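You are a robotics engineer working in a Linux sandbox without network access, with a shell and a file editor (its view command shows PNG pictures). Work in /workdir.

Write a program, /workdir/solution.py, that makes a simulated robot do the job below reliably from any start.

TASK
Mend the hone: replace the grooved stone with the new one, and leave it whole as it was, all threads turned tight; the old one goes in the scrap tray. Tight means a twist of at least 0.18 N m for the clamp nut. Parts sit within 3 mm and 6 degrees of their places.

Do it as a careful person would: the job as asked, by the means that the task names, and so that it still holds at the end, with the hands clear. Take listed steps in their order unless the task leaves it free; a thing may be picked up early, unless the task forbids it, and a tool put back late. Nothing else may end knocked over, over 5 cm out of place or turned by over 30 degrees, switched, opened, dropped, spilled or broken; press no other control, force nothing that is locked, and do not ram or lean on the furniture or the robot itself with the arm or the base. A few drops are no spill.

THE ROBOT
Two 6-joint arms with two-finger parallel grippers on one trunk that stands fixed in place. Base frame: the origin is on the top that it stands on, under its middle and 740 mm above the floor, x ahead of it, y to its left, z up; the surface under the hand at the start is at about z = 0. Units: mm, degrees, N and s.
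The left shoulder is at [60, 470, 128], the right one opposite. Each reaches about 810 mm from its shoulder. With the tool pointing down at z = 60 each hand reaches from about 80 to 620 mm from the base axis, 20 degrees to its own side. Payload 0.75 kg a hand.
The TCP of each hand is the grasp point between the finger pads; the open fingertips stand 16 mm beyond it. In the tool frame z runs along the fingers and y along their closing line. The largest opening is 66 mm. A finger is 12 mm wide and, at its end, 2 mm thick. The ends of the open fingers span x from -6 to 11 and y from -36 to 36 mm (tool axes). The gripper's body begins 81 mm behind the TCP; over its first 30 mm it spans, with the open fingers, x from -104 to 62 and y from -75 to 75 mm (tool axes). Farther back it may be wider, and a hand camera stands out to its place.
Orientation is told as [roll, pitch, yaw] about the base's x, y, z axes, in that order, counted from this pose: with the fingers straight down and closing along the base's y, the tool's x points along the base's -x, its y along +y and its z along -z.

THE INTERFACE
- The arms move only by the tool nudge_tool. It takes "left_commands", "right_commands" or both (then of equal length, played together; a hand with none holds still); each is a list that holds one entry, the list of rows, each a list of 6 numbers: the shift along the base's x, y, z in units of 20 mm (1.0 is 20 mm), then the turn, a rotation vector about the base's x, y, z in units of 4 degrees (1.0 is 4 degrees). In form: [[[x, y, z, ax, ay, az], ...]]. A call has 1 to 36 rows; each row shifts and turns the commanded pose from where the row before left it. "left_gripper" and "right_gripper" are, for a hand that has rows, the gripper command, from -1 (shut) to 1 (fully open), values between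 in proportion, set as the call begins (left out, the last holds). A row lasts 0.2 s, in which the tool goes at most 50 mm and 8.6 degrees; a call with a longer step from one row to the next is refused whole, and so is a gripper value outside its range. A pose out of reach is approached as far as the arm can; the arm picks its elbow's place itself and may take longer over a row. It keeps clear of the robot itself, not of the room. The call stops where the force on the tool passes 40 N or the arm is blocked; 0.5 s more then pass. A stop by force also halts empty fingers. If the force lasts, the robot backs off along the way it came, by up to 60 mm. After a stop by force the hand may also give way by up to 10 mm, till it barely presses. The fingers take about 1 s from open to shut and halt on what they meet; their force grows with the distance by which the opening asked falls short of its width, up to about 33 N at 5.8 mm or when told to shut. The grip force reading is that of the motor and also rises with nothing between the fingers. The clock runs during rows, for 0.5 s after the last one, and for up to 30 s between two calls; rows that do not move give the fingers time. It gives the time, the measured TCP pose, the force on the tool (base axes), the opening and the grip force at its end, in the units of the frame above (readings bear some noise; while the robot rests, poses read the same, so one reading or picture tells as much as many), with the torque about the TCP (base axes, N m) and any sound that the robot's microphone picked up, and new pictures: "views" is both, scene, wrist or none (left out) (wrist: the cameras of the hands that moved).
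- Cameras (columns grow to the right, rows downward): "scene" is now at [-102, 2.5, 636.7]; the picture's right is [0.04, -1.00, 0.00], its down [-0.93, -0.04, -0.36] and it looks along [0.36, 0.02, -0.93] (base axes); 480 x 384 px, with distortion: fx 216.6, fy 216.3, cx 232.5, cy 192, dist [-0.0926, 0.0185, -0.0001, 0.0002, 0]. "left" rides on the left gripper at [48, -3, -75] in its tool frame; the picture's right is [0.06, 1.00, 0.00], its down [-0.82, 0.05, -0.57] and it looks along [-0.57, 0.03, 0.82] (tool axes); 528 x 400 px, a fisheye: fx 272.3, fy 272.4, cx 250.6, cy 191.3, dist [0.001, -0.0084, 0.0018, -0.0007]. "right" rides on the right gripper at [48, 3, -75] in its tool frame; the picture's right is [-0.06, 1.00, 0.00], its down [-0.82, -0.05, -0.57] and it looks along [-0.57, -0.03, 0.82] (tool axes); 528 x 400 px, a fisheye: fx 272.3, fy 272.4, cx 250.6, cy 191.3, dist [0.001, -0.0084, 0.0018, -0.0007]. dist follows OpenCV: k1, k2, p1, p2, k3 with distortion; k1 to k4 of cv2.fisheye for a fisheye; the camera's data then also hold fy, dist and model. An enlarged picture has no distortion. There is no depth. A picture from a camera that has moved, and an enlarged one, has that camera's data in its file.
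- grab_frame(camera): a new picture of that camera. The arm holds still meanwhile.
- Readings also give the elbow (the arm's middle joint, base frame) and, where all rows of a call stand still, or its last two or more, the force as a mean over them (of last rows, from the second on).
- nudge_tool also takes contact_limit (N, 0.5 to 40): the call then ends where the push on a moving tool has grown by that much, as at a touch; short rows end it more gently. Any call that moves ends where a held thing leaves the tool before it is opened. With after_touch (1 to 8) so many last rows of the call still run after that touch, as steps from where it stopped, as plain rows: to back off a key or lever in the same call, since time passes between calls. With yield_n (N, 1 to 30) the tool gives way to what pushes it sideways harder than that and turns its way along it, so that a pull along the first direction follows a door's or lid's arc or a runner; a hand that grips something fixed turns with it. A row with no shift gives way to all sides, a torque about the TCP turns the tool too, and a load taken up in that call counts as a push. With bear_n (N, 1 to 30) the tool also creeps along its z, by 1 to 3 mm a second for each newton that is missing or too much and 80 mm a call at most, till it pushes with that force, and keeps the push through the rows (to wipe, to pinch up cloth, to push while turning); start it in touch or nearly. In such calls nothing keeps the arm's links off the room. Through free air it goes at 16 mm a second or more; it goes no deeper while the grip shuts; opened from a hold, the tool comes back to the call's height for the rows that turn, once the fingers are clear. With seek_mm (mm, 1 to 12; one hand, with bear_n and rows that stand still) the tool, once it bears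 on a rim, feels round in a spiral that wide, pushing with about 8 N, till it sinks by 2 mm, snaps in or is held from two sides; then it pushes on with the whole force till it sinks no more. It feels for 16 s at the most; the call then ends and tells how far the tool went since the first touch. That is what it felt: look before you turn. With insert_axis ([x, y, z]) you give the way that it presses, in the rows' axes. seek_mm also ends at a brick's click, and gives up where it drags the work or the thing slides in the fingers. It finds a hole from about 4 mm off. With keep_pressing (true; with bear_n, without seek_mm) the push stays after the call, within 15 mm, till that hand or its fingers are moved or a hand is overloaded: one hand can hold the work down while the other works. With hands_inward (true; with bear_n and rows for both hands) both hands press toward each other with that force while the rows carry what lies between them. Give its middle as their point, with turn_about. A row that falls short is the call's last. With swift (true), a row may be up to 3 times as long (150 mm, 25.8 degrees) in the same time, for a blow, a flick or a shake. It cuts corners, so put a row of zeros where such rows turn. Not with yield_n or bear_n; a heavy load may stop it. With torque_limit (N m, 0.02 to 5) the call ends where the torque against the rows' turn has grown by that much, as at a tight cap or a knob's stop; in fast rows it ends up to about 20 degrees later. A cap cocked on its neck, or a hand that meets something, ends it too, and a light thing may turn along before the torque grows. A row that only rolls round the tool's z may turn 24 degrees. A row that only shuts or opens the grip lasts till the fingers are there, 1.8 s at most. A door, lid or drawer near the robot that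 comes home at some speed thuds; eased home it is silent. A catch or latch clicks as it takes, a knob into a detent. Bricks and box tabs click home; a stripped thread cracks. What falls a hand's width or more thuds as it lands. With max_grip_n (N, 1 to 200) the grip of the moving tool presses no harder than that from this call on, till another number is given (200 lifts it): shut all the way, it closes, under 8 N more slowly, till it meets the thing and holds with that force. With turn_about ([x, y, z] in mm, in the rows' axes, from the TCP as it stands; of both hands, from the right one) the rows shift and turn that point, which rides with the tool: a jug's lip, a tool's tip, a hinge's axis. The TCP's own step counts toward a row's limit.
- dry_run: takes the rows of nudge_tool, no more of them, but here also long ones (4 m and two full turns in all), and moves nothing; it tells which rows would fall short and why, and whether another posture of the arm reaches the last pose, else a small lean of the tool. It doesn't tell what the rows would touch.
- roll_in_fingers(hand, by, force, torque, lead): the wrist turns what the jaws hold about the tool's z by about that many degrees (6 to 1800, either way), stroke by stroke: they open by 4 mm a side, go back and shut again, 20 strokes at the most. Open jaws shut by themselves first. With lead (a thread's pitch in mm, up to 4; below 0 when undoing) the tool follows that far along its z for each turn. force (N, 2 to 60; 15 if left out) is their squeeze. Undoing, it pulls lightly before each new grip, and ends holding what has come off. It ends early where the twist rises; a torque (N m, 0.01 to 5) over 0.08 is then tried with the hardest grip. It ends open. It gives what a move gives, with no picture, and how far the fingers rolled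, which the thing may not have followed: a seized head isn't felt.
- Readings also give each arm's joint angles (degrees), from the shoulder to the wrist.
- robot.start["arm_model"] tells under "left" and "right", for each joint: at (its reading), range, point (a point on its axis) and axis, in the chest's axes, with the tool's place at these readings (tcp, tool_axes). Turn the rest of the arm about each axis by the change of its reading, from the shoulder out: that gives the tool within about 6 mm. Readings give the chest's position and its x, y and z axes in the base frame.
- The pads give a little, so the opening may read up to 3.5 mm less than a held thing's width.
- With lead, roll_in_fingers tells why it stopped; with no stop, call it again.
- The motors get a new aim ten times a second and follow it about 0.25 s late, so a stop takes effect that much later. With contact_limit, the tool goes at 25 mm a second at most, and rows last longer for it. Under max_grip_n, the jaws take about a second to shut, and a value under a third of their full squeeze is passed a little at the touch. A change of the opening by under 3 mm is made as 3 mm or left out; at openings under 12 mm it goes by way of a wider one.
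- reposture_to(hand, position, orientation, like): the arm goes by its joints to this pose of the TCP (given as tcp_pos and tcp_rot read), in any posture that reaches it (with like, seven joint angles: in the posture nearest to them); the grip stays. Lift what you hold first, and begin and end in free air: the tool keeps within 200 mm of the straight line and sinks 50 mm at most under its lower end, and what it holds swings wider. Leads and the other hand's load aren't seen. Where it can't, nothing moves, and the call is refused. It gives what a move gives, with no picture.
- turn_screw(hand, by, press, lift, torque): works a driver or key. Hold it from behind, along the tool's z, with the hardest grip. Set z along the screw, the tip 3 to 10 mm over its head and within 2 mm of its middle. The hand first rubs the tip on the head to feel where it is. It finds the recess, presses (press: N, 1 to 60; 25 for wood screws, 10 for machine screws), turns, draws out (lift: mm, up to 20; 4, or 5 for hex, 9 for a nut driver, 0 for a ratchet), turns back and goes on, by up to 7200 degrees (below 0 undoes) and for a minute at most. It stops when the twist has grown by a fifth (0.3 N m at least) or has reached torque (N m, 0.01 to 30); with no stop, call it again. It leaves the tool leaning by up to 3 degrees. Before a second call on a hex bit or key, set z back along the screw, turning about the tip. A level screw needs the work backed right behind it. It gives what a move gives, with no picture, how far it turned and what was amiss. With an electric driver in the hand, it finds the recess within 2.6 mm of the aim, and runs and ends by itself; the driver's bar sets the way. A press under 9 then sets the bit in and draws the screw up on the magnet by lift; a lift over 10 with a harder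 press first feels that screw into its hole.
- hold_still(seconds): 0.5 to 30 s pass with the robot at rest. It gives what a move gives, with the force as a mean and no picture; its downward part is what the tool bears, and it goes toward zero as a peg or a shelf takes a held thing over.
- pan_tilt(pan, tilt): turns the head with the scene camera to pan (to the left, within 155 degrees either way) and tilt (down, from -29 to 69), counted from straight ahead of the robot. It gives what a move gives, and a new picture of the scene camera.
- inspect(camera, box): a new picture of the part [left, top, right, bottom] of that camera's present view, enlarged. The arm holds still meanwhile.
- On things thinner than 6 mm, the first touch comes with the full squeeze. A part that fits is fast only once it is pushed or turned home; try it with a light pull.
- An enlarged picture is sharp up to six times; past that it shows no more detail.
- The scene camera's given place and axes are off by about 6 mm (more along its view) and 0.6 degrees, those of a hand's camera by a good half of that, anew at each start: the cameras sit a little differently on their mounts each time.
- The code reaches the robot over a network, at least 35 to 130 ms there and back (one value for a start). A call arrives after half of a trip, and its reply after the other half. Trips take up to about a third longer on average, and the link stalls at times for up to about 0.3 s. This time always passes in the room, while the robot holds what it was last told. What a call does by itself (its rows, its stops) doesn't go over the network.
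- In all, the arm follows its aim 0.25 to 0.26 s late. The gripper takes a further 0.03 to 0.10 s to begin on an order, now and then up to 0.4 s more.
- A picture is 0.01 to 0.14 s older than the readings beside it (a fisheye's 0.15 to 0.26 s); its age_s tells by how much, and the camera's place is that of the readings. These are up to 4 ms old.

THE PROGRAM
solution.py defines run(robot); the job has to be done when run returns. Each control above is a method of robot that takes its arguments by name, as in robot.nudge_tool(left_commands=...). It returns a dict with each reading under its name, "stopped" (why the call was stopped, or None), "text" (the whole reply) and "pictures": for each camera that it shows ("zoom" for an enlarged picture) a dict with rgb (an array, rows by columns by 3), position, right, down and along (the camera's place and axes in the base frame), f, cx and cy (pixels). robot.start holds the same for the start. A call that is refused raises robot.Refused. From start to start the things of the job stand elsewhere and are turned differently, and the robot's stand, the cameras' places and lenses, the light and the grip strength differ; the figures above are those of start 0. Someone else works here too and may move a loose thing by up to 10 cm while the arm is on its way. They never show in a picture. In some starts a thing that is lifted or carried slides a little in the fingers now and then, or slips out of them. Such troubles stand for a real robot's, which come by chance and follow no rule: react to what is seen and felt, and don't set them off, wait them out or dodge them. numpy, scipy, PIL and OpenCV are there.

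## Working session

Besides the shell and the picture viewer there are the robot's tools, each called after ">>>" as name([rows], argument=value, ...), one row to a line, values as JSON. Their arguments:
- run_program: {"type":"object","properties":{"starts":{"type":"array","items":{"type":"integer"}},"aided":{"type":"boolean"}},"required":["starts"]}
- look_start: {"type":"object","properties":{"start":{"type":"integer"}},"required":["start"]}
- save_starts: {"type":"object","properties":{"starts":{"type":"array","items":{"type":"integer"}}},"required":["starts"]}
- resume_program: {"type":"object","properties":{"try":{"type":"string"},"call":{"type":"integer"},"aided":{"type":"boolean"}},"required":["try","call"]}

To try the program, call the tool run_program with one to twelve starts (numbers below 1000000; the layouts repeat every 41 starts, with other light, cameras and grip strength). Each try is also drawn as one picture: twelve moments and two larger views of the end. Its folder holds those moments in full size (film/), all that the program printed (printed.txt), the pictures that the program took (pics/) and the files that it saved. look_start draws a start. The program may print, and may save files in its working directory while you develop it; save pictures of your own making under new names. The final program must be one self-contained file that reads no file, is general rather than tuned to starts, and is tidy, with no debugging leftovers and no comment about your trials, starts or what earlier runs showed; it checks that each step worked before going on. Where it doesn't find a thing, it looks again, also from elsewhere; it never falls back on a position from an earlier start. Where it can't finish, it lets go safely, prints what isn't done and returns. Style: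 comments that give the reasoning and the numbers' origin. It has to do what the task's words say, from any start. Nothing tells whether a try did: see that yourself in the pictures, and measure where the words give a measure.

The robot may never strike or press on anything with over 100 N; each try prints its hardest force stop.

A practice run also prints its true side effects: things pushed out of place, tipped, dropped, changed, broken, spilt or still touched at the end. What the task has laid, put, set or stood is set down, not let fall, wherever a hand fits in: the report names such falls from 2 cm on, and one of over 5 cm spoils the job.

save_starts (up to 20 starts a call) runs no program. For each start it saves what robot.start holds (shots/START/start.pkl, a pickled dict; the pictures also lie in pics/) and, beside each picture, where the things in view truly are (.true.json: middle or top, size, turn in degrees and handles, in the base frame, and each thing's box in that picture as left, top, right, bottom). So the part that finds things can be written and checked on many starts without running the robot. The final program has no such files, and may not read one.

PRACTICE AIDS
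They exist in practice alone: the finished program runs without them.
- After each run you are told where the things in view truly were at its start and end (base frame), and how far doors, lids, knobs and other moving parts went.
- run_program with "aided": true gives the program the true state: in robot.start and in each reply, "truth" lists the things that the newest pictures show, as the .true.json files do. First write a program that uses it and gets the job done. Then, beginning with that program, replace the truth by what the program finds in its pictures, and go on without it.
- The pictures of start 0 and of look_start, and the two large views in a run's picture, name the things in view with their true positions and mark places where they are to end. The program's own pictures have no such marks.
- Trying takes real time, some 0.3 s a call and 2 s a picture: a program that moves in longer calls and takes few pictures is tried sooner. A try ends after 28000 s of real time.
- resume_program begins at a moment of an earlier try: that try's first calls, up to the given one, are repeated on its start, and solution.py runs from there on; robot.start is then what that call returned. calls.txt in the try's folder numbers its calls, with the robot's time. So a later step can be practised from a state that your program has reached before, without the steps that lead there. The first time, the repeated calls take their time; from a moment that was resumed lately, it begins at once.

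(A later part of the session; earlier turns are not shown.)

```bash
cd /workdir && cat src/30_view.py src/35_search.py
```

```text
# ---------------------------------------------------------------- pictures

def sample(image, pixels):
    """Bilinear values of an image at an array (n, m, 2) of pixels."""
    pixels = np.clip(pixels, -1000, 3000).astype(np.float32)
    return cv2.remap(image, pixels[..., 0], pixels[..., 1], cv2.INTER_LINEAR,
                     borderMode=cv2.BORDER_REPLICATE)


class View:
    """A picture, its camera's pose, and maps that tell how well a pixel fits a colour."""

    def __init__(self, picture, camera=None):
        self.lens = picture
        if camera is None:
            u, _, v = np.linalg.svd(np.c_[picture["right"], picture["down"], picture["along"]])
            camera = pose(picture["position"], u @ v)
        self.camera, self.eye = camera, camera[:3, 3]
        self.image = cv2.GaussianBlur(picture["rgb"].astype(np.float32), (0, 0), 0.6)
        # Ratios of the channels hold in light and shade alike.
        r, g, b = np.moveaxis(np.log(cv2.GaussianBlur(self.image, (0, 0), 0.8) + 8), 2, 0)
        green = g - (r + b) / 2
        table = (green > 0.05) & (g > r) & (g > b) & (g > 4.2)
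        usual = np.percentile(green[table], 80) if table.sum() > 500 else 0.13
        bright = (r + g + b) / 3
        # Under any colour cast the table is 0.10 to 0.13 greener than grey things are.
        bare = ramp(green, usual - 0.105, usual - 0.045) * ramp(r - g, 0.08, 0)
        grey = (1 - bare) * ramp(r - b, 0.35, 0.2)
        level = np.median(bright[table]) if table.sum() > 500 else 5.0
        self.maps = {
            "table": bare * ramp(bright, 3.6, 4.1),
            "solid": 1 - bare,
            "grey": grey,
            "face": grey * ramp(bright, 3.9, 4.3),
            "pale": grey * ramp(bright, 4.1, 4.5),
            # The nut is about as bright as the table, the hone's iron less than half so.
            "steel": grey * ramp(bright - level, -0.6, -0.35),
            "red": ramp(r - g, 0.45, 0.7) * ramp(g - b, 0.4, 0.25),
            # r - b is 0.8 to 1.0 on the new stone and 0.3 to 0.55 on the worn one.
            "orange": ramp(r - b, 0.5, 0.7) * ramp(g - b, 0.25, 0.4),
            "brown": ramp(r - b, 0.12, 0.25) * ramp(r - b, 0.75, 0.6) * ramp(r - g, 0, 0.07) * ramp(g - b, 0.05, 0.13),
            "bright": bright,
            "black": ramp(bright, 4.5, 3.8),
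        }
        self.clear = np.zeros(bright.shape, np.float32)
        self.clear[5:-5, 5:-5] = 1
        if picture.get("model") == "fisheye":
            # The lens's circle ends 60 degrees off the axis.
            rows, columns = np.indices(bright.shape)
            self.clear *= np.hypot(columns - picture["cx"], rows - picture["cy"]) < picture["f"]
        self.held = []

    def project(self, points):
        lens = self.lens
        x, y, z = np.moveaxis((points - self.eye) @ self.camera[:3, :3], -1, 0)
        k = lens.get("dist")
        if lens.get("model") == "fisheye":
            r = np.hypot(x, y) + 1e-9
            s = np.arctan2(r, z) ** 2
            scale = np.sqrt(s) * (1 + s * (k[0] + s * (k[1] + s * (k[2] + s * k[3])))) / r
            u, v = x * scale, y * scale
        else:
            u, v = x / np.maximum(z, 1), y / np.maximum(z, 1)
            if k is not None:
                s = u * u + v * v
                scale = 1 + s * (k[0] + s * (k[1] + s * k[4]))
                u, v = (u * scale + 2 * k[2] * u * v + k[3] * (s + 2 * u * u),
                        v * scale + k[2] * (s + 2 * v * v) + 2 * k[3] * u * v)
        return np.stack([lens["cx"] + lens["f"] * u, lens["cy"] + lens.get("fy", lens["f"]) * v], -1)

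    def mask_fingers(self, tool, opening):
        tip, heel, pad, back = FINGER
        knuckle = tip + 0.75 * (back - tip)
        corners = np.array([heel + 1.7 * (pad - heel), heel, tip, knuckle,
                            knuckle + [0, 150, 0], pad + [-40, 150, -35], pad + [-40, 0, -35]])
        rim = np.vstack([np.linspace(a, b, 8) for a, b in zip(corners, corners[1:])])
        for side in (1, -1):
            pixels = self.project(carry(tool, (rim + [0, opening / 2, 0]) * [1, side, 1]))
            pixels = np.clip(pixels, -5000, 5000).astype(np.int32)
            cv2.fillPoly(self.clear, [pixels], 0)
            cv2.polylines(self.clear, [pixels], True, 0, 8)

    def sees(self, points, screens=()):
        return (sample(self.clear, self.project(points)[None])[0] > 0.5) & self.unscreened(points, screens)

    def unscreened(self, points, screens=()):
        free = (points - self.eye) @ self.camera[:3, 2] > 0
        for frame, box in list(screens) + self.held:
            free &= ~screened(self.eye, points, frame, box)
        return free

    def edges(self, kind, points, along, outward, reach):
        """Looks across each model edge, within reach pixels, for the place where the colour
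        map falls. Gives these places, the search directions, and where one was found."""
        at = self.project(points)
        tangent = self.project(points + 0.1 * along) - at
        tangent /= norm(tangent, axis=1)[:, None] + 1e-12
        normal = tangent[:, ::-1] * [-1, 1]
        normal *= np.where((normal * (self.project(points + 0.1 * outward) - at)).sum(1) < 0, -1, 1)[:, None]
        offsets = np.arange(-reach - 4, reach + 5.0)
        lines = [at[:, None] + offsets[:, None] * normal[:, None] + k * tangent[:, None] for k in (-1.5, 0, 1.5)]
        colour = sum(sample(self.image, line) for line in lines) / 3

        def moved(values, by):
            return values[:, 4 + by:len(offsets) - 4 + by]

        step = moved(colour, 1) - moved(colour, -1)
        if kind == "face":
            # Bare metal has no colour of its own: its face ends at the first edge sharper than a shadow's.
            beside = moved(colour, 4) - moved(colour, 2) + moved(colour, -2) - moved(colour, -4)
            sharp = norm(step - beside / 2, axis=2)
            since = np.cumsum(np.maximum.accumulate(sharp > 5 * np.percentile(sharp, 20) + 2, axis=1), axis=1)
            score = sharp * ((since > 0) & (since < 7))
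        else:
            member = sum(sample(self.maps[kind], line) for line in lines) / 3
            fall = (moved(member, -2) + moved(member, -3) - moved(member, 2) - moved(member, 3)) / 2
            score = (np.clip(fall - 0.3, 0, 0.5) * norm(step, axis=2)
                     * np.exp(-0.5 * (offsets[4:-4] / reach) ** 2))
        best = score.argmax(1) + 4
        # The edge itself is the centroid of the colour's change around the best pixel.
        near = colour[np.arange(len(at))[:, None], best[:, None] + np.arange(-3, 4)]
        change = near[:, -2:].sum(1) - near[:, :2].sum(1)
        weight = np.clip((np.diff(near, axis=1) * change[:, None]).sum(2), 0, None) ** 2 + 1e-9
        offset = offsets[best] + weight @ np.arange(-2.5, 3) / weight.sum(1)
        return at + offset[:, None] * normal, normal, score.max(1) > 0.3


def fit(view, outline, guess, spread, reaches=(12, 6, 3), prior=None):
    """Moves a model until its outline lies on the picture's edges.

    outline(frame) lists (colour map, points, directions, normals) in the model's frame.
    spread is how far (mm and degrees, model axes) the pose may be off the prior.
    Gives the pose and the share of the outline that the picture bears out."""
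    frame, prior = guess, guess if prior is None else prior
    stiffness = 1 / np.array(spread, float) ** 2
    share = 0.0
    for reach in reaches:
        found, total = [], 0
        for kind, points, along, outward in outline(frame):
            if len(points):
                axes = frame[:3, :3].T
                pixels, normal, ok = view.edges(kind, carry(frame, points), along @ axes, outward @ axes, reach)
                found.append((points[ok], pixels[ok], normal[ok]))
                total += len(points)
        if sum(len(part[0]) for part in found) < 8:
            return guess, 0.0
        points, pixels, normal = (np.vstack(part) for part in zip(*found))

        def misses(trial):
            return ((view.project(carry(trial, points)) - pixels) * normal).sum(1)

        for _ in range(6):
            miss = misses(frame)
            slope = np.stack([(misses(frame @ step) - miss) / 1e-3 for step in SMALL_STEPS], 1)
            weight = 1 / (1 + (miss * 5 / reach) ** 2)
            frame = frame @ pose_of(-np.linalg.solve(
                slope.T @ (slope * weight[:, None]) + np.diag(stiffness),
                slope.T @ (weight * miss) + six_of(inv(prior) @ frame) * stiffness))
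        share = (np.abs(misses(frame)) < 1.2).sum() / total
    return frame, share


SMALL_STEPS = [pose_of(1e-3 * axis) for axis in np.eye(6)]


def slide(view, outline, frame, span):
    """Coarse start for fit: swings the model about the camera, by up to span degrees, to where
    its colours lie inside its outline and not outside."""
    limit = view.lens["f"] * np.radians(span)
    steps = np.arange(-limit, limit, max(1.5, limit / 18))
    shifts = np.stack(np.meshgrid(steps, steps), -1).reshape(-1, 1, 2)
    score = np.zeros(len(shifts))
    for kind, points, _, outward in outline(frame):
        if len(points) and kind != "bright":
            inner, outer = (view.project(carry(frame, points + k * outward)) for k in (-2.5, 2.5))
            score += (sample(view.maps[kind], inner + shifts) - sample(view.maps[kind], outer + shifts)).sum(1)
    right, down = np.degrees(shifts[score.argmax(), 0] / view.lens["f"])
    return view.camera @ pose(axes=turn((-down, right, 0))) @ inv(view.camera) @ frame


def visible(view, frame, kind, edges, screens=()):
    points, along, outward = edges
    seen = view.sees(carry(frame, points), screens)
    return kind, points[seen], along[seen], outward[seen]


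def hone_outline(view, clamped):
    """The plate's rim and its four screws; the red clamp too while the nut fixes it."""
    def outline(frame):
        eye = carry(inv(frame), view.eye)
        nut = [(frame @ NUT_SEAT, ((-13, -13, -5), (13, 13, 7)))]
        screens = nut + [(frame, BLOCK), (frame @ STONE_SEAT, STONE), (frame @ CLAMP_SEAT, CLAMP)]
        parts = [visible(view, frame, "solid", box_outline(PLATE, eye), screens)]
        parts += [visible(view, frame, "bright", circle(screw, SCREW_RADIUS), screens) for screw in SCREWS]
        if clamped:
            seated = np.array(CLAMP) + CLAMP_SEAT[:3, 3]
            parts.append(visible(view, frame, "red", box_outline(seated, eye, 3), nut))
        return parts
    return outline


def part_outline(view, part):
    """A block's silhouette. Of the nut only the flat top counts: its knurled side mirrors
    whatever is around it."""
    def outline(frame):
        if part.kind == "nut":
            rim = circle((0, 0, 7), NUT_RADIUS, 48)
            if part.in_hand is None:
                return [visible(view, frame, part.colour, rim)]
            points, along, outward = circle((0, 0, 7), BORE_RADIUS, 24)
            return [("face",) + rim, ("face", points, along, -outward)]
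        eye = carry(inv(frame), view.eye)
        points, along, outward = box_outline(part.box, eye, 3)
        # In the hand, the end under the camera is seen edge-on and mirrors its surroundings.
        keep = (outward[:, 0] * eye[0] <= 0) | (part.in_hand is None)
        return [visible(view, frame, part.colour, (points[keep], along[keep], outward[keep]))]
    return outline


# ---------------------------------------------------------------- finding things

def patch(box, grow, hole=None):
    """Points that fill a box's plan, grown by so many mm; with hole, only a band around it."""
    low, high = np.array(box, float)[:, :2]
    points = np.stack(np.meshgrid(*(np.arange(a - grow, b + grow + 0.1, 1.5) for a, b in zip(low, high))), -1)
    points = points.reshape(-1, 2)
    if hole is None:
        return points
    return points[np.maximum(low - points, points - high).max(1) > hole]


def ringed(colour, box, around="table"):
    """A thing of one colour with bare table around it, unlike its picture on the leaflet.
    A slanted view smears the outline by about half the thing's height."""
    height = box[1][2]
    return [(colour, height, patch(box, -1)), (around, height, patch(box, height + 14, height + 2))]


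# A pattern is the turns worth trying and a list of (colour map, height, points of the plan).
HALF_TURN = range(-90, 90, 6)
HONE_PATTERN = range(0, 360, 6), [("red", 48, patch(((-45, -16, 0), (-14, 16, 0)), -3)),
                                  ("solid", 10, patch(PLATE, -2)), ("table", 10, patch(PLATE, 24, 8))]
TRAY_PATTERN = HALF_TURN, ringed("solid", TRAY) + [("pale", 4, patch(TRAY, -22))]


def part_pattern(part, on_table=True):
    if part.kind != "nut":
        return HALF_TURN, ringed(part.colour, part.box, "table" if on_table else "not " + part.colour)
    # A ring of steel with none beyond it in any quarter, unlike the corner of something larger.
    points = patch(NUT, 18)
    radius, quarter = norm(points, axis=1), np.arctan2(*points.T) // (np.pi / 2) % 4
    around = "table" if on_table else "not steel"
    beyond = [(around, 14, points[(radius > 20) & (radius < 29) & (quarter == k)]) for k in range(4)]
    return [0], [("steel", 14, points[(radius > 6) & (radius < 11)])] + beyond


def plan_points(ground, radius, cell, height=0.0):
    """A square grid over the table frame ground; rows run along its y, columns along its x."""
    steps = np.arange(-radius, radius + cell, cell)
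    return carry(ground, np.dstack(np.meshgrid(steps, steps) + (np.full((len(steps),) * 2, height),)))


def from_above(view, kind, points):
    """A colour map as if seen from straight above, and where the picture shows it."""
    pixels = view.project(points)
    seen = sample(view.clear, pixels) * view.unscreened(points.reshape(-1, 3)).reshape(points.shape[:2])
    seen *= (points[..., 0] > TRUNK_RADIUS) | (np.abs(points[..., 1]) > TRUNK_RADIUS)
    values = sample(view.maps[kind.split()[-1]], pixels)
    return (1 - values if kind.startswith("not ") else values) * seen, seen


def search(view, pattern, ground, radius, cell=3.0):
    """Tries a pattern at every turn and every place within radius of the table frame ground.
    Gives the best frame, and a score from 0 to 1: the product of how well its patches fit."""
    yaws, patches = pattern
    half = int(max(norm(points, axis=1).max() for _, _, points in patches) / cell) + 2
    layers = [from_above(view, kind, plan_points(ground, radius + half * cell, cell, height))
              for kind, height, _ in patches]
    best = (ground, 0.0)
    for yaw in yaws:
        score = 1.0
        for (colour, seen), (_, _, points) in zip(layers, patches):
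            column, row = np.rint(points @ turn((0, 0, yaw))[:2, :2].T / cell + half).astype(int).T
            kernel = np.zeros((2 * half + 1,) * 2, np.float32)
            np.add.at(kernel, (row, column), 1 / len(points))
            # Up to four tenths of a patch may be hidden without loss.
            score = score * (cv2.matchTemplate(colour, kernel, cv2.TM_CCORR)
                             / np.maximum(cv2.matchTemplate(seen, kernel, cv2.TM_CCORR), 0.6))
        score = cv2.GaussianBlur(score, (0, 0), 1.0)
        row, column = np.unravel_index(score.argmax(), score.shape)
        if score[row, column] > best[1]:
            best = (ground @ flat(column * cell - radius, row * cell - radius, 0, yaw), score[row, column])
    return best


class Floor:
    """Where the table is bare, from the scene camera."""
    CELL, RADIUS = 5.0, 500

    def __init__(self):
        self.points = plan_points(np.eye(4), self.RADIUS, self.CELL)
        self.bare = np.zeros(self.points.shape[:2], bool)

    def update(self, view):
        """What the black arms hide stays as it was last seen."""
        table, seen = from_above(view, "table", self.points)
        hidden = cv2.dilate(from_above(view, "black", self.points)[0], np.ones((5, 5))) > 0.3
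        self.bare = np.where(hidden | (seen < 0.5), self.bare | (table > 0.6), table > 0.6)

    def within(self, frame, box, grow):
        return inside(carry(inv(frame), self.points), box, grow)

    def room(self, mask):
        """Each cell's distance from the nearest one outside the mask."""
        return cv2.distanceTransform(mask.astype(np.uint8), cv2.DIST_L2, 5) * self.CELL

    def leaflet_room(self, low):
        """Each cell's distance from the leaflet: whatever is large, not known to be low, and
        ahead of the arms' feet."""
        x, y = np.moveaxis(self.points[..., :2], 2, 0)
        covered = ~(self.bare | low) & (x > 190) & (np.abs(y) < 420)
        return self.room(cv2.morphologyEx(covered.astype(np.uint8), cv2.MORPH_OPEN, np.ones((9, 9))) == 0)

    def at(self, values, points):
        cells = np.rint((points[..., :2] + self.RADIUS) / self.CELL)
        column, row = np.clip(cells, 0, len(values) - 1).astype(int).T
        return values[row, column]
```

```bash
cd /workdir && cat src/40_hand.py; cat dev/drive.py dev/ed.py
```

```text
# ---------------------------------------------------------------- the arms

class Trouble(Exception):
    """A step did not work; the scene has to be looked at anew."""


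# A joint this near its aim (about 0.3 mm at the tool, 0.8 mm in height) is left at rest.
NEAR_ENOUGH = np.array([0.035, 0.10, 0.07, 0.09, 0.09, 0.25])
MOVING_JOINTS = [0, 1, 3, 4, 5, 6]
ROW_UNITS = np.array([20, 20, 20, 4, 4, 4])
OPEN = 66.0
NEAR_BOX = [100, 0, 400, 300]                   # the part of a hand picture between the fingers
NUT_BOX = [185, 105, 315, 235]                  # and the part where a held nut shows


def joint_lag(reach):
    """By how many degrees each joint's command must lead its angle, as measured on these arms: a
    steady part against gravity, and a part against friction along the way the joint turns.
    Both grow with the tool's distance from the shoulder."""
    return (np.array([0, 0.05 - 0.0023 * reach, -0.52, 0, 0, 0]),
            np.array([0.0003 * reach, 0.2 + 0.0014 * reach, 0.35, 0.14, 0.18, 0.12]))


class Hand:
    """One arm. Its poses are those of the readings; what its camera sees is told in the same
    terms, so the arm's own error drops out wherever it looks before it acts."""

    def __init__(self, job, name):
        self.job, self.name, self.robot = job, name, job.robot
        self.side = 1 if name == "left" else -1
        self.model = self.robot.start["arm_model"][name]
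        self.shoulder = np.array(self.model["point"][0][:2])
        self.mount = inv(self.tool) @ View(self.robot.start["pictures"][name]).camera
        self.aim = self.tool                    # the commanded pose
        self.friction = np.ones(6)              # each joint's, relative to joint_lag
        self.hone = None                        # the hone's frame as this hand's camera sees it

    def read(self, what):
        return self.job.readings[f"{self.name}_{what}"]

    @property
    def tool(self):
        level = Rotation.from_euler("xyz", self.read("tcp_rot"), degrees=True).as_matrix()
        return pose(self.read("tcp_pos"), level @ np.diag([-1.0, 1.0, -1.0]))

    @property
    def opening(self):
        return self.read("gripper_width")

    @property
    def joints(self):
        return np.array(self.read("joint angles"))[MOVING_JOINTS]

    def kinematics(self, joints):
        """The tool's pose at these joint angles, and its change per degree of each joint."""
        chain, axes = np.eye(4), []
        for j, angle in zip(MOVING_JOINTS, joints):
            axis, point = np.array(self.model["axis"][j]), np.array(self.model["point"][j])
            axes.append((chain[:3, :3] @ axis, carry(chain, point)))
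            rotation = turn(axis * (angle - self.model["at"][j]))
            chain = chain @ pose(point - rotation @ point, rotation)
        tool = chain @ pose(self.model["tcp"], np.array(self.model["tool_axes"]).T)
        return tool, np.array([np.r_[np.radians(np.cross(a, tool[:3, 3] - p)), a] for a, p in axes]).T

    def reach(self, frame):
        return norm(frame[:2, 3] - self.shoulder)

    def drawn_in(self, frame, by):
        """A pose so much nearer to the shoulder."""
        inward = (self.shoulder - frame[:2, 3]) / self.reach(frame)
        return stepped(frame, np.r_[by * inward, 0, 0, 0, 0])

    def drawn_out(self, frame, reach):
        return self.drawn_in(frame, min(self.reach(frame) - reach, 0))

    def bearing(self, frame):
        x, y = frame[:2, 3] - self.shoulder
        return -90 * self.side + np.degrees(np.arctan2(self.side * x, -self.side * y))

    def twist(self, frame):
        """The wrist's roll at a pose: 0 where the camera faces the shoulder."""
        return wrap(yaw_of(frame) - self.bearing(frame) - 180)

    def ground(self, place, yaw):
        """A frame that lies flat on the table. The readings' tilt error comes from the joints
        beyond the first, so it is that found at the hone, swung round with the arm."""
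        swing = self.bearing(flat(*place[:2])) - self.bearing(self.hone)
        axes = turn((0, 0, swing)) @ self.hone[:3, :3] @ turn((0, 0, yaw - swing - yaw_of(self.hone)))
        return pose((*place[:2], self.hone[2, 3]), axes)

    def path(self, start, target, step):
        """Poses along a straight line, turning the way that keeps the wrist within its range."""
        swing = self.bearing(target) + self.twist(target) - self.bearing(start) - self.twist(start)
        rest = turn_vector(target[:3, :3] @ (turn((0, 0, swing)) @ start[:3, :3]).T)
        shift = target[:3, 3] - start[:3, 3]
        count = int(np.ceil(max(norm(shift) / step, (abs(swing) + norm(rest)) / 7.5, 1)))
        return [pose(start[:3, 3] + s * shift, turn(s * rest) @ turn((0, 0, s * swing)) @ start[:3, :3])
                for s in np.arange(1, count + 1) / count]

    def reaches(self, target):
        """Whether the arm gets down to a pose from above without meeting the robot itself."""
        poses = [self.tool] + self.path(self.tool, above(target, 80), 200) + [target]
        rows = [gap(after, before) / ROW_UNITS for before, after in zip(poses, poses[1:])]
        return "fall short" not in self.robot.dry_run(**self.rows(rows[-36:]))["text"]

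    def rows(self, rows):
        return {f"{self.name}_commands": [np.array(rows).tolist()]}

    def take_aim(self):
        """Rows are steps from a commanded pose that no reading tells; this sets it outright."""
        self.aim = self.tool
        try:
            self.job.call("reposture_to", hand=self.name, position=self.read("tcp_pos"),
                          orientation=self.read("tcp_rot"), like=self.read("joint angles"))
        except Trouble:
            # Close to the trunk this is refused; the command then lies about as far off as at rest.
            slope = self.kinematics(self.joints)[1]
            self.aim = stepped(self.tool, slope @ joint_lag(self.reach(self.tool))[0])

    def play(self, steps, opening=None, **options):
        """Plays steps (mm and degrees) as rows. Tells whether a torque limit ended them."""
        steps = np.array(steps, float)
        if opening is not None:
            options[f"{self.name}_gripper"] = float(np.clip(2 * opening / OPEN - 1, -1, 1))
        for first in range(0, len(steps), 36):
            rows = steps[first:first + 36]
            stopped = self.job.call("nudge_tool", **self.rows(rows / ROW_UNITS), **options)["stopped"]
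            if stopped:
                self.take_aim()
                if "torque_limit" in options and "torque" in stopped:
                    return True
                raise Trouble(f"the {self.name} arm was stopped ({stopped})")
            for row in rows:
                self.aim = stepped(self.aim, row)
        return False

    def command(self, aims, opening=None):
        """Sends the commanded pose through the given ones."""
        rows = []
        for before, after in zip([self.aim] + aims, aims):
            step = gap(after, before)
            parts = int(np.ceil(max(norm(step[:3]) / 48, norm(step[3:]) / 8.4, 1)))   # a row's limits
            rows += [step / parts] * parts
        self.play(rows, opening)

    def go(self, *targets, step=30.0, opening=None, free=True):
        """Moves through the targets. Each joint's command leads by its lag, so that the tool
        arrives where it is sent. A move through free air learns from what it misses."""
        poses = [self.tool]
        for target in targets:
            poses += self.path(poses[-1], target, step)
        joints = stuck = self.joints
        slope = self.kinematics(joints)[1]
        way, aims = np.zeros(6), []
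        for before, after in zip(poses, poses[1:]):
            joints = joints + np.linalg.solve(slope, gap(after, before))
            turns = np.abs(joints - stuck) > NEAR_ENOUGH
            way, stuck = np.where(turns, np.sign(joints - stuck), way), np.where(turns, joints, stuck)
            slope = self.kinematics(joints)[1]
            sag, friction = joint_lag(self.reach(after))
            aims.append(stepped(after, slope @ (sag + way * friction * self.friction)))
        # The arm gets time to arrive, and is then relieved, so that it stands still for pictures.
        dwell = 3 if norm(gap(poses[-1], poses[0])[:3]) > 9 else 2
        self.command(aims + aims[-1:] * dwell + [stepped(poses[-1], slope @ sag)], opening)
        if free and "out of reach" not in self.job.readings["text"]:
            miss = np.clip(gap(poses[-1], self.tool), [-6] * 3 + [-1.5] * 3, [6] * 3 + [1.5] * 3)
            far = ramp(norm(gap(poses[-1], poses[0])[:3]), 10, 60)
            self.aim = stepped(self.aim, -(0.45 + 0.25 * far) * miss)
            short = way * np.linalg.solve(slope, miss) / friction
            self.friction = np.clip(self.friction + 0.3 * (1 - far) * short, 0.6, 1.4)

    def settle(self, target, across=0.5, along=1.5, tries=6, opening=None):
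        """Repeats a move until the readings agree with the target, or something is in the way.
        Gives the shift that is left."""
        for _ in range(tries):
            before, miss = self.tool, gap(target, self.tool)
            level = abs(miss[2]) < along
            if level and norm(miss[:2]) < across and norm(miss[3:]) < max(0.6, across) and opening is None:
                break
            # The shoulder moves in jerks, so a height that will do is left alone.
            self.go(stepped(target, -miss * [0, 0, level, 0, 0, 0]),
                    step=30.0 if norm(miss[:3]) > 40 else 8.0, opening=opening)
            opening = None
            if norm(gap(target, self.tool)[:3]) > 5 and norm(gap(self.tool, before)[:3]) < 1.5:
                break
        return gap(target, self.tool)[:3]

    def raised(self, frame, height):
        """A pose so much higher along the true vertical, which is the hone's."""
        return stepped(frame, np.r_[height * self.hone[:3, 2], 0, 0, 0])

    def height_over(self, frame):
        return (self.tool[:3, 3] - frame[:3, 3]) @ self.hone[:3, 2]

    def relax(self):
        self.go(self.tool, free=False)

    def tug(self):
        """Pulls up by 6 mm, which comes to about 14 N on a fixed thing; tells whether the hand rose."""
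        before = self.tool
        self.go(self.raised(before, 6), step=3, free=False)
        if self.height_over(before) > 2:
            return True
        self.relax()
        return False

    def lower(self, target, start, end):
        """Goes down from start to end (heights over target) in short steps, until something bears
        the hand; the soft arm presses with about 10 N then. Gives the height reached."""
        for height in np.arange(start - 2.5, end - 2.5, -2.5):
            self.go(self.raised(target, height), step=2.5, free=False)
            if self.height_over(target) - height > 3.5:
                self.relax()
                break
        return self.height_over(target)

    def seek(self, force, width):
        """Presses straight down and feels round for the way in. Afterwards take_aim is due."""
        self.job.call("nudge_tool", bear_n=force, seek_mm=width, insert_axis=(-self.hone[:3, 2]).tolist(),
                      **self.rows(np.zeros((3, 6))))

    def roll(self, angle, step=23.5, **options):
        """Turns the last joint alone; a positive angle is anticlockwise from above."""
        count = int(np.ceil(abs(angle) / step))
        row = np.r_[0, 0, 0, -self.aim[:3, 2] * angle / max(count, 1)]
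        return self.play([row] * count, **options)

    def swing(self, point, angles):
        """Turns the commanded pose about the true vertical through a point of the tool."""
        axis = pose(carry(self.aim, point), self.hone[:3, :3])
        self.command([axis @ flat(0, 0, 0, angle) @ inv(axis) @ self.aim for angle in angles])

    def grip(self, opening):
        self.play(np.zeros((1, 6)), opening)

    def look(self, box=None):
        reply = (self.robot.grab_frame(camera=self.name) if box is None
                 else self.robot.inspect(camera=self.name, box=box))
        view = View(reply["pictures"][self.name if box is None else "zoom"], self.tool @ self.mount)
        view.mask_fingers(self.tool, self.opening)
        return view

    def calibrate(self):
        """Finds where the camera sits from how it sees its own fingers. The mount is off by
        some millimetres, most along the view, and by a third of a degree."""
        reply = self.robot.grab_frame(camera=self.name)
        view = View(reply["pictures"][self.name], np.eye(4))
        edges = [("black",) + finger_outline(self.opening)]
        guess = inv(self.mount)
        tool, share = fit(view, lambda _: edges, guess, [20, 20, 20, 1.2, 1.2, 1.2], (18, 8, 4, 3))
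        if share > 0.6:
            self.mount = inv(tool)
        return share > 0.6


import sys,pickle,time; sys.path.insert(0,'/workdir/dev')
from sol import *
from harness import *
import sol
_fit=sol.fit
LOG=open('log.txt','w') if 'runs' not in __import__('os').listdir('.') else sys.stdout
SPY=[None]
def log(*a): print(SPY[0] and SPY[0].n,*a,file=LOG,flush=True)
def fit_logged(view,outline,guess,spread,*a,**k):
    r=_fit(view,outline,guess,spread,*a,**k);log('    fit %.2f'%r[1],six_of(inv(guess)@r[0]).round(1));return r
sol.fit=fit_logged
_search=sol.search
def search_logged(view,name,ground,*a,**k):
    r=_search(view,name,ground,*a,**k);log('    search',name[1][0][0],name[1][1][0],'%.2f'%r[1],r[0][:2,3].round(),round(yaw_of(r[0])));return r
sol.search=search_logged
def begin(robot,run=None,n=None):
    robot=Spy(robot);SPY[0]=robot
    if run is None: return robot,Job(robot)
    job=pickle.load(open(f'/workdir/runs/{run}/state_{n}.pkl','rb'));job.robot=robot;robot.n=n
    for h in job.hands: h.robot=robot
    return robot,job
def save(job,tag=''):
    r=job.robot;job.robot=None
    for h in job.hands: h.robot=None
    pickle.dump(job,open(f'state_{r.n}.pkl','wb'));job.robot=r
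    for h in job.hands: h.robot=r
    log('== state',r.n,'t',job.readings['t'],tag)
def show(job,h,tag=''):
    T=inv(h.hone)@h.tool@pose(axes=DOWN)
    print(tag,job.robot.n,T[:3,3].round(1),'tilt %.1f yaw %.0f'%(tilt_of(T),yaw_of(T)),'F',h.read('ft_force'),h.read('torque')[2],'w',h.opening)
def true(job,name):
    t=job.robot.true(name);return t and (t['centre'],t['yaw'],t.get('tilt'))
def lag(h):
    return np.linalg.solve(h.kinematics(np.array(h.read('joint angles'))[MOVING_JOINTS])[1],gap(h.aim,h.tool))
def joints(h): return np.array(h.read('joint angles'))[MOVING_JOINTS]
sol.log=log

def whole(robot,run=None,n=None,first=0):
    robot,job=begin(robot,run,n)
    for k,(title,step) in list(enumerate(job.steps()))[first:]:
        if not job.carry_out(title,step):
            print('GAVE UP',title);save(job,'gave up');job.scene();job.near.look();job.far.look();return
        save(job,f'{k} {title}')
class F:
    def __init__(s,name): s.p='/workdir/src/'+name;s.s=open(s.p).read()
    def rep(s,a,b,n=1):
        assert s.s.count(a)>=1,('missing',a[:70]); assert n!=1 or s.s.count(a)==1,('many',a[:70])
        s.s=s.s.replace(a,b);return s
    def cut(s,a,b,new):
        i=s.s.index(a);j=s.s.index(b,i+1) if b else len(s.s);s.s=s.s[:i]+new+s.s[j:];return s
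    def save(s): open(s.p,'w').write(s.s)
```

```bash
cd /workdir && sed -n 1,340p src/50_job.py
```

```text
# ---------------------------------------------------------------- the job

class Part:
    """A loose part. at is where it was last seen, in the terms of the hand that moves it."""

    def __init__(self, title, kind, colour, box, grasp, seat):
        self.title, self.kind, self.colour, self.box, self.seat = title, kind, colour, box, seat
        self.grasp = pose(grasp, DOWN)          # the tool's pose in the part's frame
        self.width = 2 * (NUT_RADIUS if kind == "nut" else box[1][1])
        self.lying = pose((0, 0, box[1][2]))    # its frame over that of the table under it
        self.hand = None
        self.at = None
        self.in_hand = None                     # its pose in the tool's frame while it is held
        self.mounted = True                     # whether it sits in the hone


CARRY_HEIGHT = 102.0                            # of the tool; a held stone clears the stud by 15 mm
ROOMY_REACH = 195.0                             # nearer than 175 mm the gripper meets its own shoulder
FOUND = 0.35                                    # true matches score 0.6 and more, false ones under 0.2
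FITS = 0.55                                     # the least share of an outline that must be seen
SUPPORTS = (0, 12, 38, 52)                      # heights of table, plate, stone or block, and clamp
PITCH = 1.25                                    # of the stud's thread
NUT_TRAVEL = 8.0                                # from the nut's seat to the end of the thread
NUT_OPENING = 38.0
AIMED_TORQUE = 0.30                             # N m: the 0.18 asked, 0.04 of wrist friction, and a margin
ATTEMPTS = 5


class Job:
    def __init__(self, robot):
        self.robot, self.readings = robot, robot.start
        self.hands = [Hand(self, "left"), Hand(self, "right")]
        self.floor = Floor()
        # The fingertips, 16 mm beyond the tool's point, stay 3 mm over what nut and clamp lie on.
        self.nut = Part("nut", "nut", "grey", NUT, (0, 0, 12), NUT_SEAT)
        self.clamp = Part("clamp", "clamp", "red", CLAMP, (-3, 0, 12), CLAMP_SEAT)
        self.old = Part("grooved stone", "stone", "brown", STONE, (-3, 0, 11), STONE_SEAT)
        self.new = Part("new stone", "stone", "orange", STONE, (-3, 0, 11), STONE_SEAT)
        self.new.mounted = False
        self.rise = 0.0                         # of the nut over its seat, while it is on the stud
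        self.parts = [self.nut, self.clamp, self.old, self.new]

    def call(self, name, **arguments):
        try:
            self.readings = getattr(self.robot, name)(**arguments)
        except self.robot.Refused as refusal:
            raise Trouble(f"{name} was refused ({refusal})") from None
        return self.readings

    # ------------------------------------------------------------ looking

    def scene(self):
        view = View(self.robot.grab_frame(camera="scene")["pictures"]["scene"])
        self.floor.update(view)
        return view

    def find(self, title, pattern, view=None):
        """Searches the whole table with the scene camera, turning the head if need be."""
        for pan in (None, 25, -25, 0):
            if pan is not None:
                self.call("pan_tilt", pan=pan, tilt=68 - abs(pan) / 3)
            frame, score = search(view if view and pan is None else self.scene(), pattern, flat(150, 0), 480, 4.0)
            if score > FOUND:
                return frame
        raise Trouble(f"the {title} is not to be seen")

    def survey(self):
        for hand in self.hands:
            # The leaflet is 270 mm tall; the hands leave the camera's view over it.
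            hand.go(pose(np.r_[hand.tool[:2, 3], 320], hand.tool[:3, :3]), free=False)
            hand.go(self.rest_pose(hand, 320), free=False)
            hand.take_aim()
        view = self.scene()
        self.hone = self.find("hone", HONE_PATTERN, view)
        self.tray = self.find("scrap tray", TRAY_PATTERN, view)
        self.new.at = self.find(self.new.title, part_pattern(self.new), view)
        self.leaflet_room = self.floor.leaflet_room(
            self.floor.within(self.hone, PLATE, 30) | self.floor.within(self.tray, TRAY, 25)
            | self.floor.within(self.new.at, STONE, 25))
        self.near, self.far = sorted(self.hands, key=lambda hand: hand.reach(self.tray))
        for part in self.parts:
            part.hand = self.far if part is self.new else self.near

    def in_reach(self, hand, frame):
        """A table frame from the scene camera, in a hand's terms."""
        return hand.ground(frame[:2, 3] + hand.hone[:2, 3] - self.hone[:2, 3], yaw_of(frame))

    def fit_hone(self, hand, view, clamped=False, coarse=False):
        outline = hone_outline(view, clamped)
        guess = slide(view, outline, hand.hone, 6) if coarse else hand.hone
        tilt = 6 if clamped else 0.05           # the plate alone is too flat to tell its tilt
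        frame, share = fit(view, outline, guess, [20, 20, 20, tilt, tilt, 6], (14, 8, 4, 3), hand.hone)
        if share > 0.6:
            hand.hone = frame
        return share > 0.6

    def meet_hone(self, hand, x, heights):
        """Lets a hand measure the hone, ever closer to the posture in which it will work there."""
        hand.hone = self.hone
        self.travel(hand, self.at_hone(hand, x, 150))
        if not hand.calibrate():
            raise Trouble(f"the {hand.name} camera does not make out its fingers")
        view = hand.look()
        hand.hone = search(view, HONE_PATTERN, hand.hone, 60)[0]
        seen = self.fit_hone(hand, view, clamped=True, coarse=True)
        for z in heights:
            if not seen:
                break
            hand.go(self.at_hone(hand, x, z))
            seen = self.fit_hone(hand, hand.look(), clamped=True)
        if not seen:
            hand.hone = self.hone
            raise Trouble(f"the {hand.name} camera does not make out the hone")

    @staticmethod
    def fit_part(view, part, guess, spread):
        """Gives a part's pose near a guess, and the share of its outline that bears it out."""
        outline = part_outline(view, part)
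        reaches = (36, 20, 10, 6) if view.lens["f"] > 800 else (14, 8, 4, 3)
        first = fit(view, outline, guess, spread, reaches)
        if first[1] > 0.75:
            return first
        second = fit(view, outline, slide(view, outline, guess, 7), spread, reaches, guess)
        return max(first, second, key=lambda result: result[1])

    def turn_to_hand(self, part, frame):
        """Of the frames that describe the same lie of a part, the one that is handiest to grip."""
        hand = part.hand
        yaws = {"nut": range(0, 360, 15), "stone": (0, 180)}.get(part.kind, (0,))
        usual = hand.twist(self.at_hone(hand, 0, 0))

        def cost(choice):
            tool = choice @ part.grasp
            return abs(hand.twist(tool) - usual) + 200 * (not self.headroom(hand, tool))
        return min((frame @ flat(0, 0, 0, yaw) for yaw in yaws), key=cost)

    def spot(self, part, view, ground):
        """A part's pose in a hand's picture: on the bare table, or else wherever it has fallen."""
        found, score = search(view, part_pattern(part), ground, 130, 2.5)
        if score > FOUND:
            frame, share = self.fit_part(view, part, found @ part.lying, self.lying_spread(part))
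            if share > 0.7:
                return frame
        best, hone = (None, 0.6), part.hand.hone
        for support in SUPPORTS:
            found, score = search(view, part_pattern(part, False), ground @ flat(0, 0, support), 130, 2.5)
            if support:
                likely = inside(carry(inv(hone), found[:3, 3]), PLATE, 25)
            else:
                likely = self.floor.at(self.leaflet_room, found[:3, 3] + self.hone[:3, 3] - hone[:3, 3]) > 0
            if score > FOUND and likely:
                spread = np.array(self.lying_spread(part)) * [1, 1, 2, 8, 8, 1]
                best = max(best, self.fit_part(view, part, found @ part.lying, spread), key=lambda result: result[1])
        return best[0]

    def look_for(self, part, place):
        """Looks down on a place with the part's hand; tells whether the part lies about there."""
        hand = part.hand
        ground = hand.ground(place[:2, 3], yaw_of(place))
        over = self.turn_to_hand(part, ground @ part.lying) @ pose((0, 0, 110 - part.lying[2, 3]), DOWN)
        over[:2, 3] *= max(1, (TRUNK_RADIUS + 45) / norm(over[:2, 3]))
        self.travel(hand, hand.drawn_out(over, ROOMY_REACH), OPEN)
        view = hand.look()
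        frame = self.spot(part, view, ground)
        if frame is None:
            return False
        if part.kind == "clamp":
            ends = carry(frame, [[(DOWEL_HOLE, 0, 5), (-DOWEL_HOLE, 0, 5)]])
            holed, plain = sample(view.image[..., 0], view.project(ends))[0]
            frame = frame @ flat(0, 0, 0, 180 * (holed > plain))
        part.at = self.turn_to_hand(part, frame)
        log("    found", part.title, six_of(inv(hand.hone) @ frame).round(1))
        return True

    def locate(self, part):
        """Finds a loose part: about where it was last seen, on the table, on the hone or in the tray."""
        hand = part.hand
        if self.look_for(part, part.at):
            return
        self.rest(hand)
        ground, score = search(self.scene(), part_pattern(part), flat(150, 0), 400, 3.0)
        places = [self.in_reach(hand, ground)] * int(score > FOUND)
        for place in places + [hand.hone @ flat(-50, 0), self.in_reach(hand, self.tray)]:
            if self.look_for(part, place):
                return
        raise Trouble(f"the {part.title} is not to be found")

    @staticmethod
    def lying_spread(part):
        """The nut's outline says little about its tilt, and nothing about its turn."""
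        return [20, 20, 5, 0.05, 0.05, 0.01] if part.kind == "nut" else [20, 20, 8, 1, 1, 8]

    def measure_hold(self, part):
        """Measures where the part sits in the fingers; it can only slide along the pads."""
        hand = part.hand
        if not self.holds(part):
            raise Trouble(f"the {part.title} has left the fingers")
        view = hand.look({"nut": NUT_BOX, "clamp": NEAR_BOX}.get(part.kind))
        spread = [8, 1, 4, 0.05, 8, 0.01 if part.kind == "nut" else 0.5]
        frame, share = self.fit_part(view, part, hand.tool @ part.in_hand, spread)
        if share > FITS:
            part.in_hand = inv(hand.tool) @ frame
        log("    hold", part.title, six_of(part.grasp @ part.in_hand).round(1))
        return share > FITS

    def sight(self, part):
        """Measures the held part, and the hone too unless the part hides it."""
        hand = part.hand
        if not self.measure_hold(part):
            raise Trouble(f"the {part.title} sits askew in the fingers")
        if part.kind != "stone":
            view = hand.look(NEAR_BOX)
            view.held = [(hand.tool @ part.in_hand, part.box)]
            self.fit_hone(hand, view)

    # ------------------------------------------------------------ moving about

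    def rest_pose(self, hand, height):
        return flat(hand.shoulder[0] + 190, hand.shoulder[1] - 40 * hand.side, height, 180) @ pose(axes=DOWN)

    def rest(self, hand):
        if norm(gap(self.rest_pose(hand, 260), hand.tool)[:2]) > 15:
            self.travel(hand, self.rest_pose(hand, 260))

    def at_hone(self, hand, x, z, yaw=0):
        """A tool pose over the hone with the camera on the shoulder's side."""
        toward_stone = (hand.shoulder - hand.hone[:2, 3]) @ hand.hone[:2, 0] < 0
        return hand.hone @ flat(x, 0, z, yaw + 180 * toward_stone) @ pose(axes=DOWN)

    def travel(self, hand, target, opening=None):
        """Goes by way of the hone's long axis, which leads clear between leaflet and trunk."""
        ups, lanes = [], []
        for end in (hand.tool, target):
            ups.append(hand.raised(end, max(hand.hone[2, 3] + CARRY_HEIGHT - end[2, 3], 0)))
            along = np.clip(carry(inv(hand.hone), end[:3, 3])[0], -290, 200)
            lanes.append(pose((*(hand.hone[:2, 3] + along * hand.hone[:2, 0]), ups[-1][2, 3]), end[:3, :3]))
        if norm(target[:2, 3] - hand.tool[:2, 3]) < 130:
            lanes = []
        hand.go(ups[0], *lanes, ups[1], target, opening=opening)

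    def headroom(self, hand, tool):
        """Whether at a pose the gripper's body is clear of leaflet and trunk, and the wrist in range."""
        tool = pose(tool[:3, 3] + self.hone[:3, 3] - hand.hone[:3, 3], tool[:3, :3])
        body = carry(tool, GRIPPER_BODY)
        body[:, 0] -= LEAFLET_LEAN * body[:, 2]
        return (abs(hand.twist(tool)) < 166 and np.abs(carry(tool, (-80, 0, 0))[:2]).max() > TRUNK_RADIUS
                and self.floor.at(self.leaflet_room, body).min() > 15)

    def free_spot(self, hand):
        """A bare piece of table near the hone, well within the arm's reach and off tall things."""
        self.scene()
        places = self.floor.points[..., :2]
        reach = norm(places - hand.shoulder, axis=2)
        allowed = (reach > 230) & (reach < 520) & (norm(places, axis=2) > 150) & (places[..., 0] > 60)
        score = (np.minimum(self.floor.room(self.floor.bare), 70) + 0.4 * np.minimum(self.leaflet_room, 130)
                 + 0.2 * np.minimum(reach, 280) - 0.06 * norm(places - self.hone[:2, 3], axis=2))
        for place in places[allowed][np.argsort(-score[allowed])]:
            ground = self.in_reach(hand, flat(*place, 0, yaw_of(self.hone)))
            if self.headroom(hand, pose(ground[:3, 3] + [0, 0, 19], self.at_hone(hand, 0, 0)[:3, :3])):
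                log("    spot", place, self.floor.at(self.floor.room(self.floor.bare), place), self.floor.at(self.leaflet_room, place))
                self.floor.bare &= norm(places - place, axis=2) > 25
                return ground
        raise Trouble("the table has no free place")

    # ------------------------------------------------------------ taking and putting

    @staticmethod
    def holds(part):
        return abs(part.hand.opening - part.width + 1) < 3     # the pads give by about a millimetre

    def close_on(self, part):
        part.hand.grip(0)
        if not self.holds(part):
            raise Trouble(f"the fingers closed to {part.hand.opening:.0f} mm, not on the {part.title}")

    def approach(self, part):
        """Brings the open hand just over a loose part, following it if it is moved meanwhile."""
        hand = part.hand
        for _ in range(4):
            self.locate(part)
            grasp = part.at @ part.grasp
            if not (self.headroom(hand, grasp) and hand.reaches(hand.drawn_in(grasp, 6))):
                self.draw_clear(part)
                continue
            self.travel(hand, above(grasp, 45))
            hand.settle(above(grasp, 25), across=1.5, along=3)
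            frame, share = self.fit_part(hand.look(), part, part.at, self.lying_spread(part))
            if share > FITS:
                part.at = frame
                return
        raise Trouble(f"the hand does not get over the {part.title}")

    def draw_clear(self, part):
        """Where an upright gripper has no room, it leans away and drags the part into the open."""
        hand, grasp = part.hand, part.at @ part.grasp
        cramped = hand.reach(grasp) < ROOMY_REACH
        away = grasp[:2, 3] - hand.shoulder if cramped else hand.hone[:2, 3] * [1, 0.5] - grasp[:2, 3]
        away = np.r_[away / norm(away), 0]
        for lean in (6, 12, 18, 24, 30):
            tool = stepped(grasp, np.r_[0, 0, 0, lean * np.cross((0, 0, 1), away)])
            # The lower fingertip must not come nearer to the table than 3 mm.
            tips = carry(inv(part.at) @ tool, [(x, y * (part.width / 2 + 8), 16) for x in (-6, 6) for y in (-1, 1)])
            tool = hand.raised(tool, max(3 + part.box[0][2] - tips[:, 2].min(), 0))
            if self.headroom(hand, tool) and hand.reaches(stepped(tool, np.r_[-6 * away, 0, 0, 0])):
                break
        else:
            raise Trouble(f"the {part.title} lies out of the hand's reach")
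        log("    draw clear", lean)
        self.travel(hand, above(tool, 50))
        hand.settle(above(tool, 30), across=1.5, along=3, opening=part.width + 18)
        hand.settle(tool, across=1.5, tries=3)
        hand.grip(part.width - 2)
        shift = np.r_[55 * away, 0, 0, 0]
        hand.go(stepped(hand.raised(hand.tool, 2), shift), step=6, free=False)
        hand.grip(part.width + 16)
        hand.go(above(hand.tool, 40), step=10)
        part.at = stepped(part.at, shift)

    def take(self, part):
        hand = part.hand
        if part.in_hand is not None:
            return
        if part.mounted:
            self.travel(hand, self.at_hone(hand, (part.seat @ part.grasp)[0, 3], CARRY_HEIGHT), OPEN)
            self.fit_hone(hand, hand.look())
            part.at = hand.hone @ part.seat
            hand.settle(above(part.at @ part.grasp, 25), across=1.0, along=3, opening=part.width + 16)
        else:
            self.approach(part)
        miss = hand.settle(part.at @ part.grasp, across=0.6, along=2, opening=part.width + 16)
        if norm(miss[:2]) > 3 or abs(miss[2]) > 4.5:
            raise Trouble(f"the fingers do not get down beside the {part.title}")
        self.close_on(part)
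        part.in_hand, part.mounted = self.centred(inv(hand.tool) @ part.at), False
        hand.go(hand.raised(hand.tool, CARRY_HEIGHT - hand.height_over(hand.hone)), step=6)
        self.measure_hold(part)

    @staticmethod
    def centred(in_hand):
        """The closing pads centre and align a part; its offset and pitch along them stay."""
```

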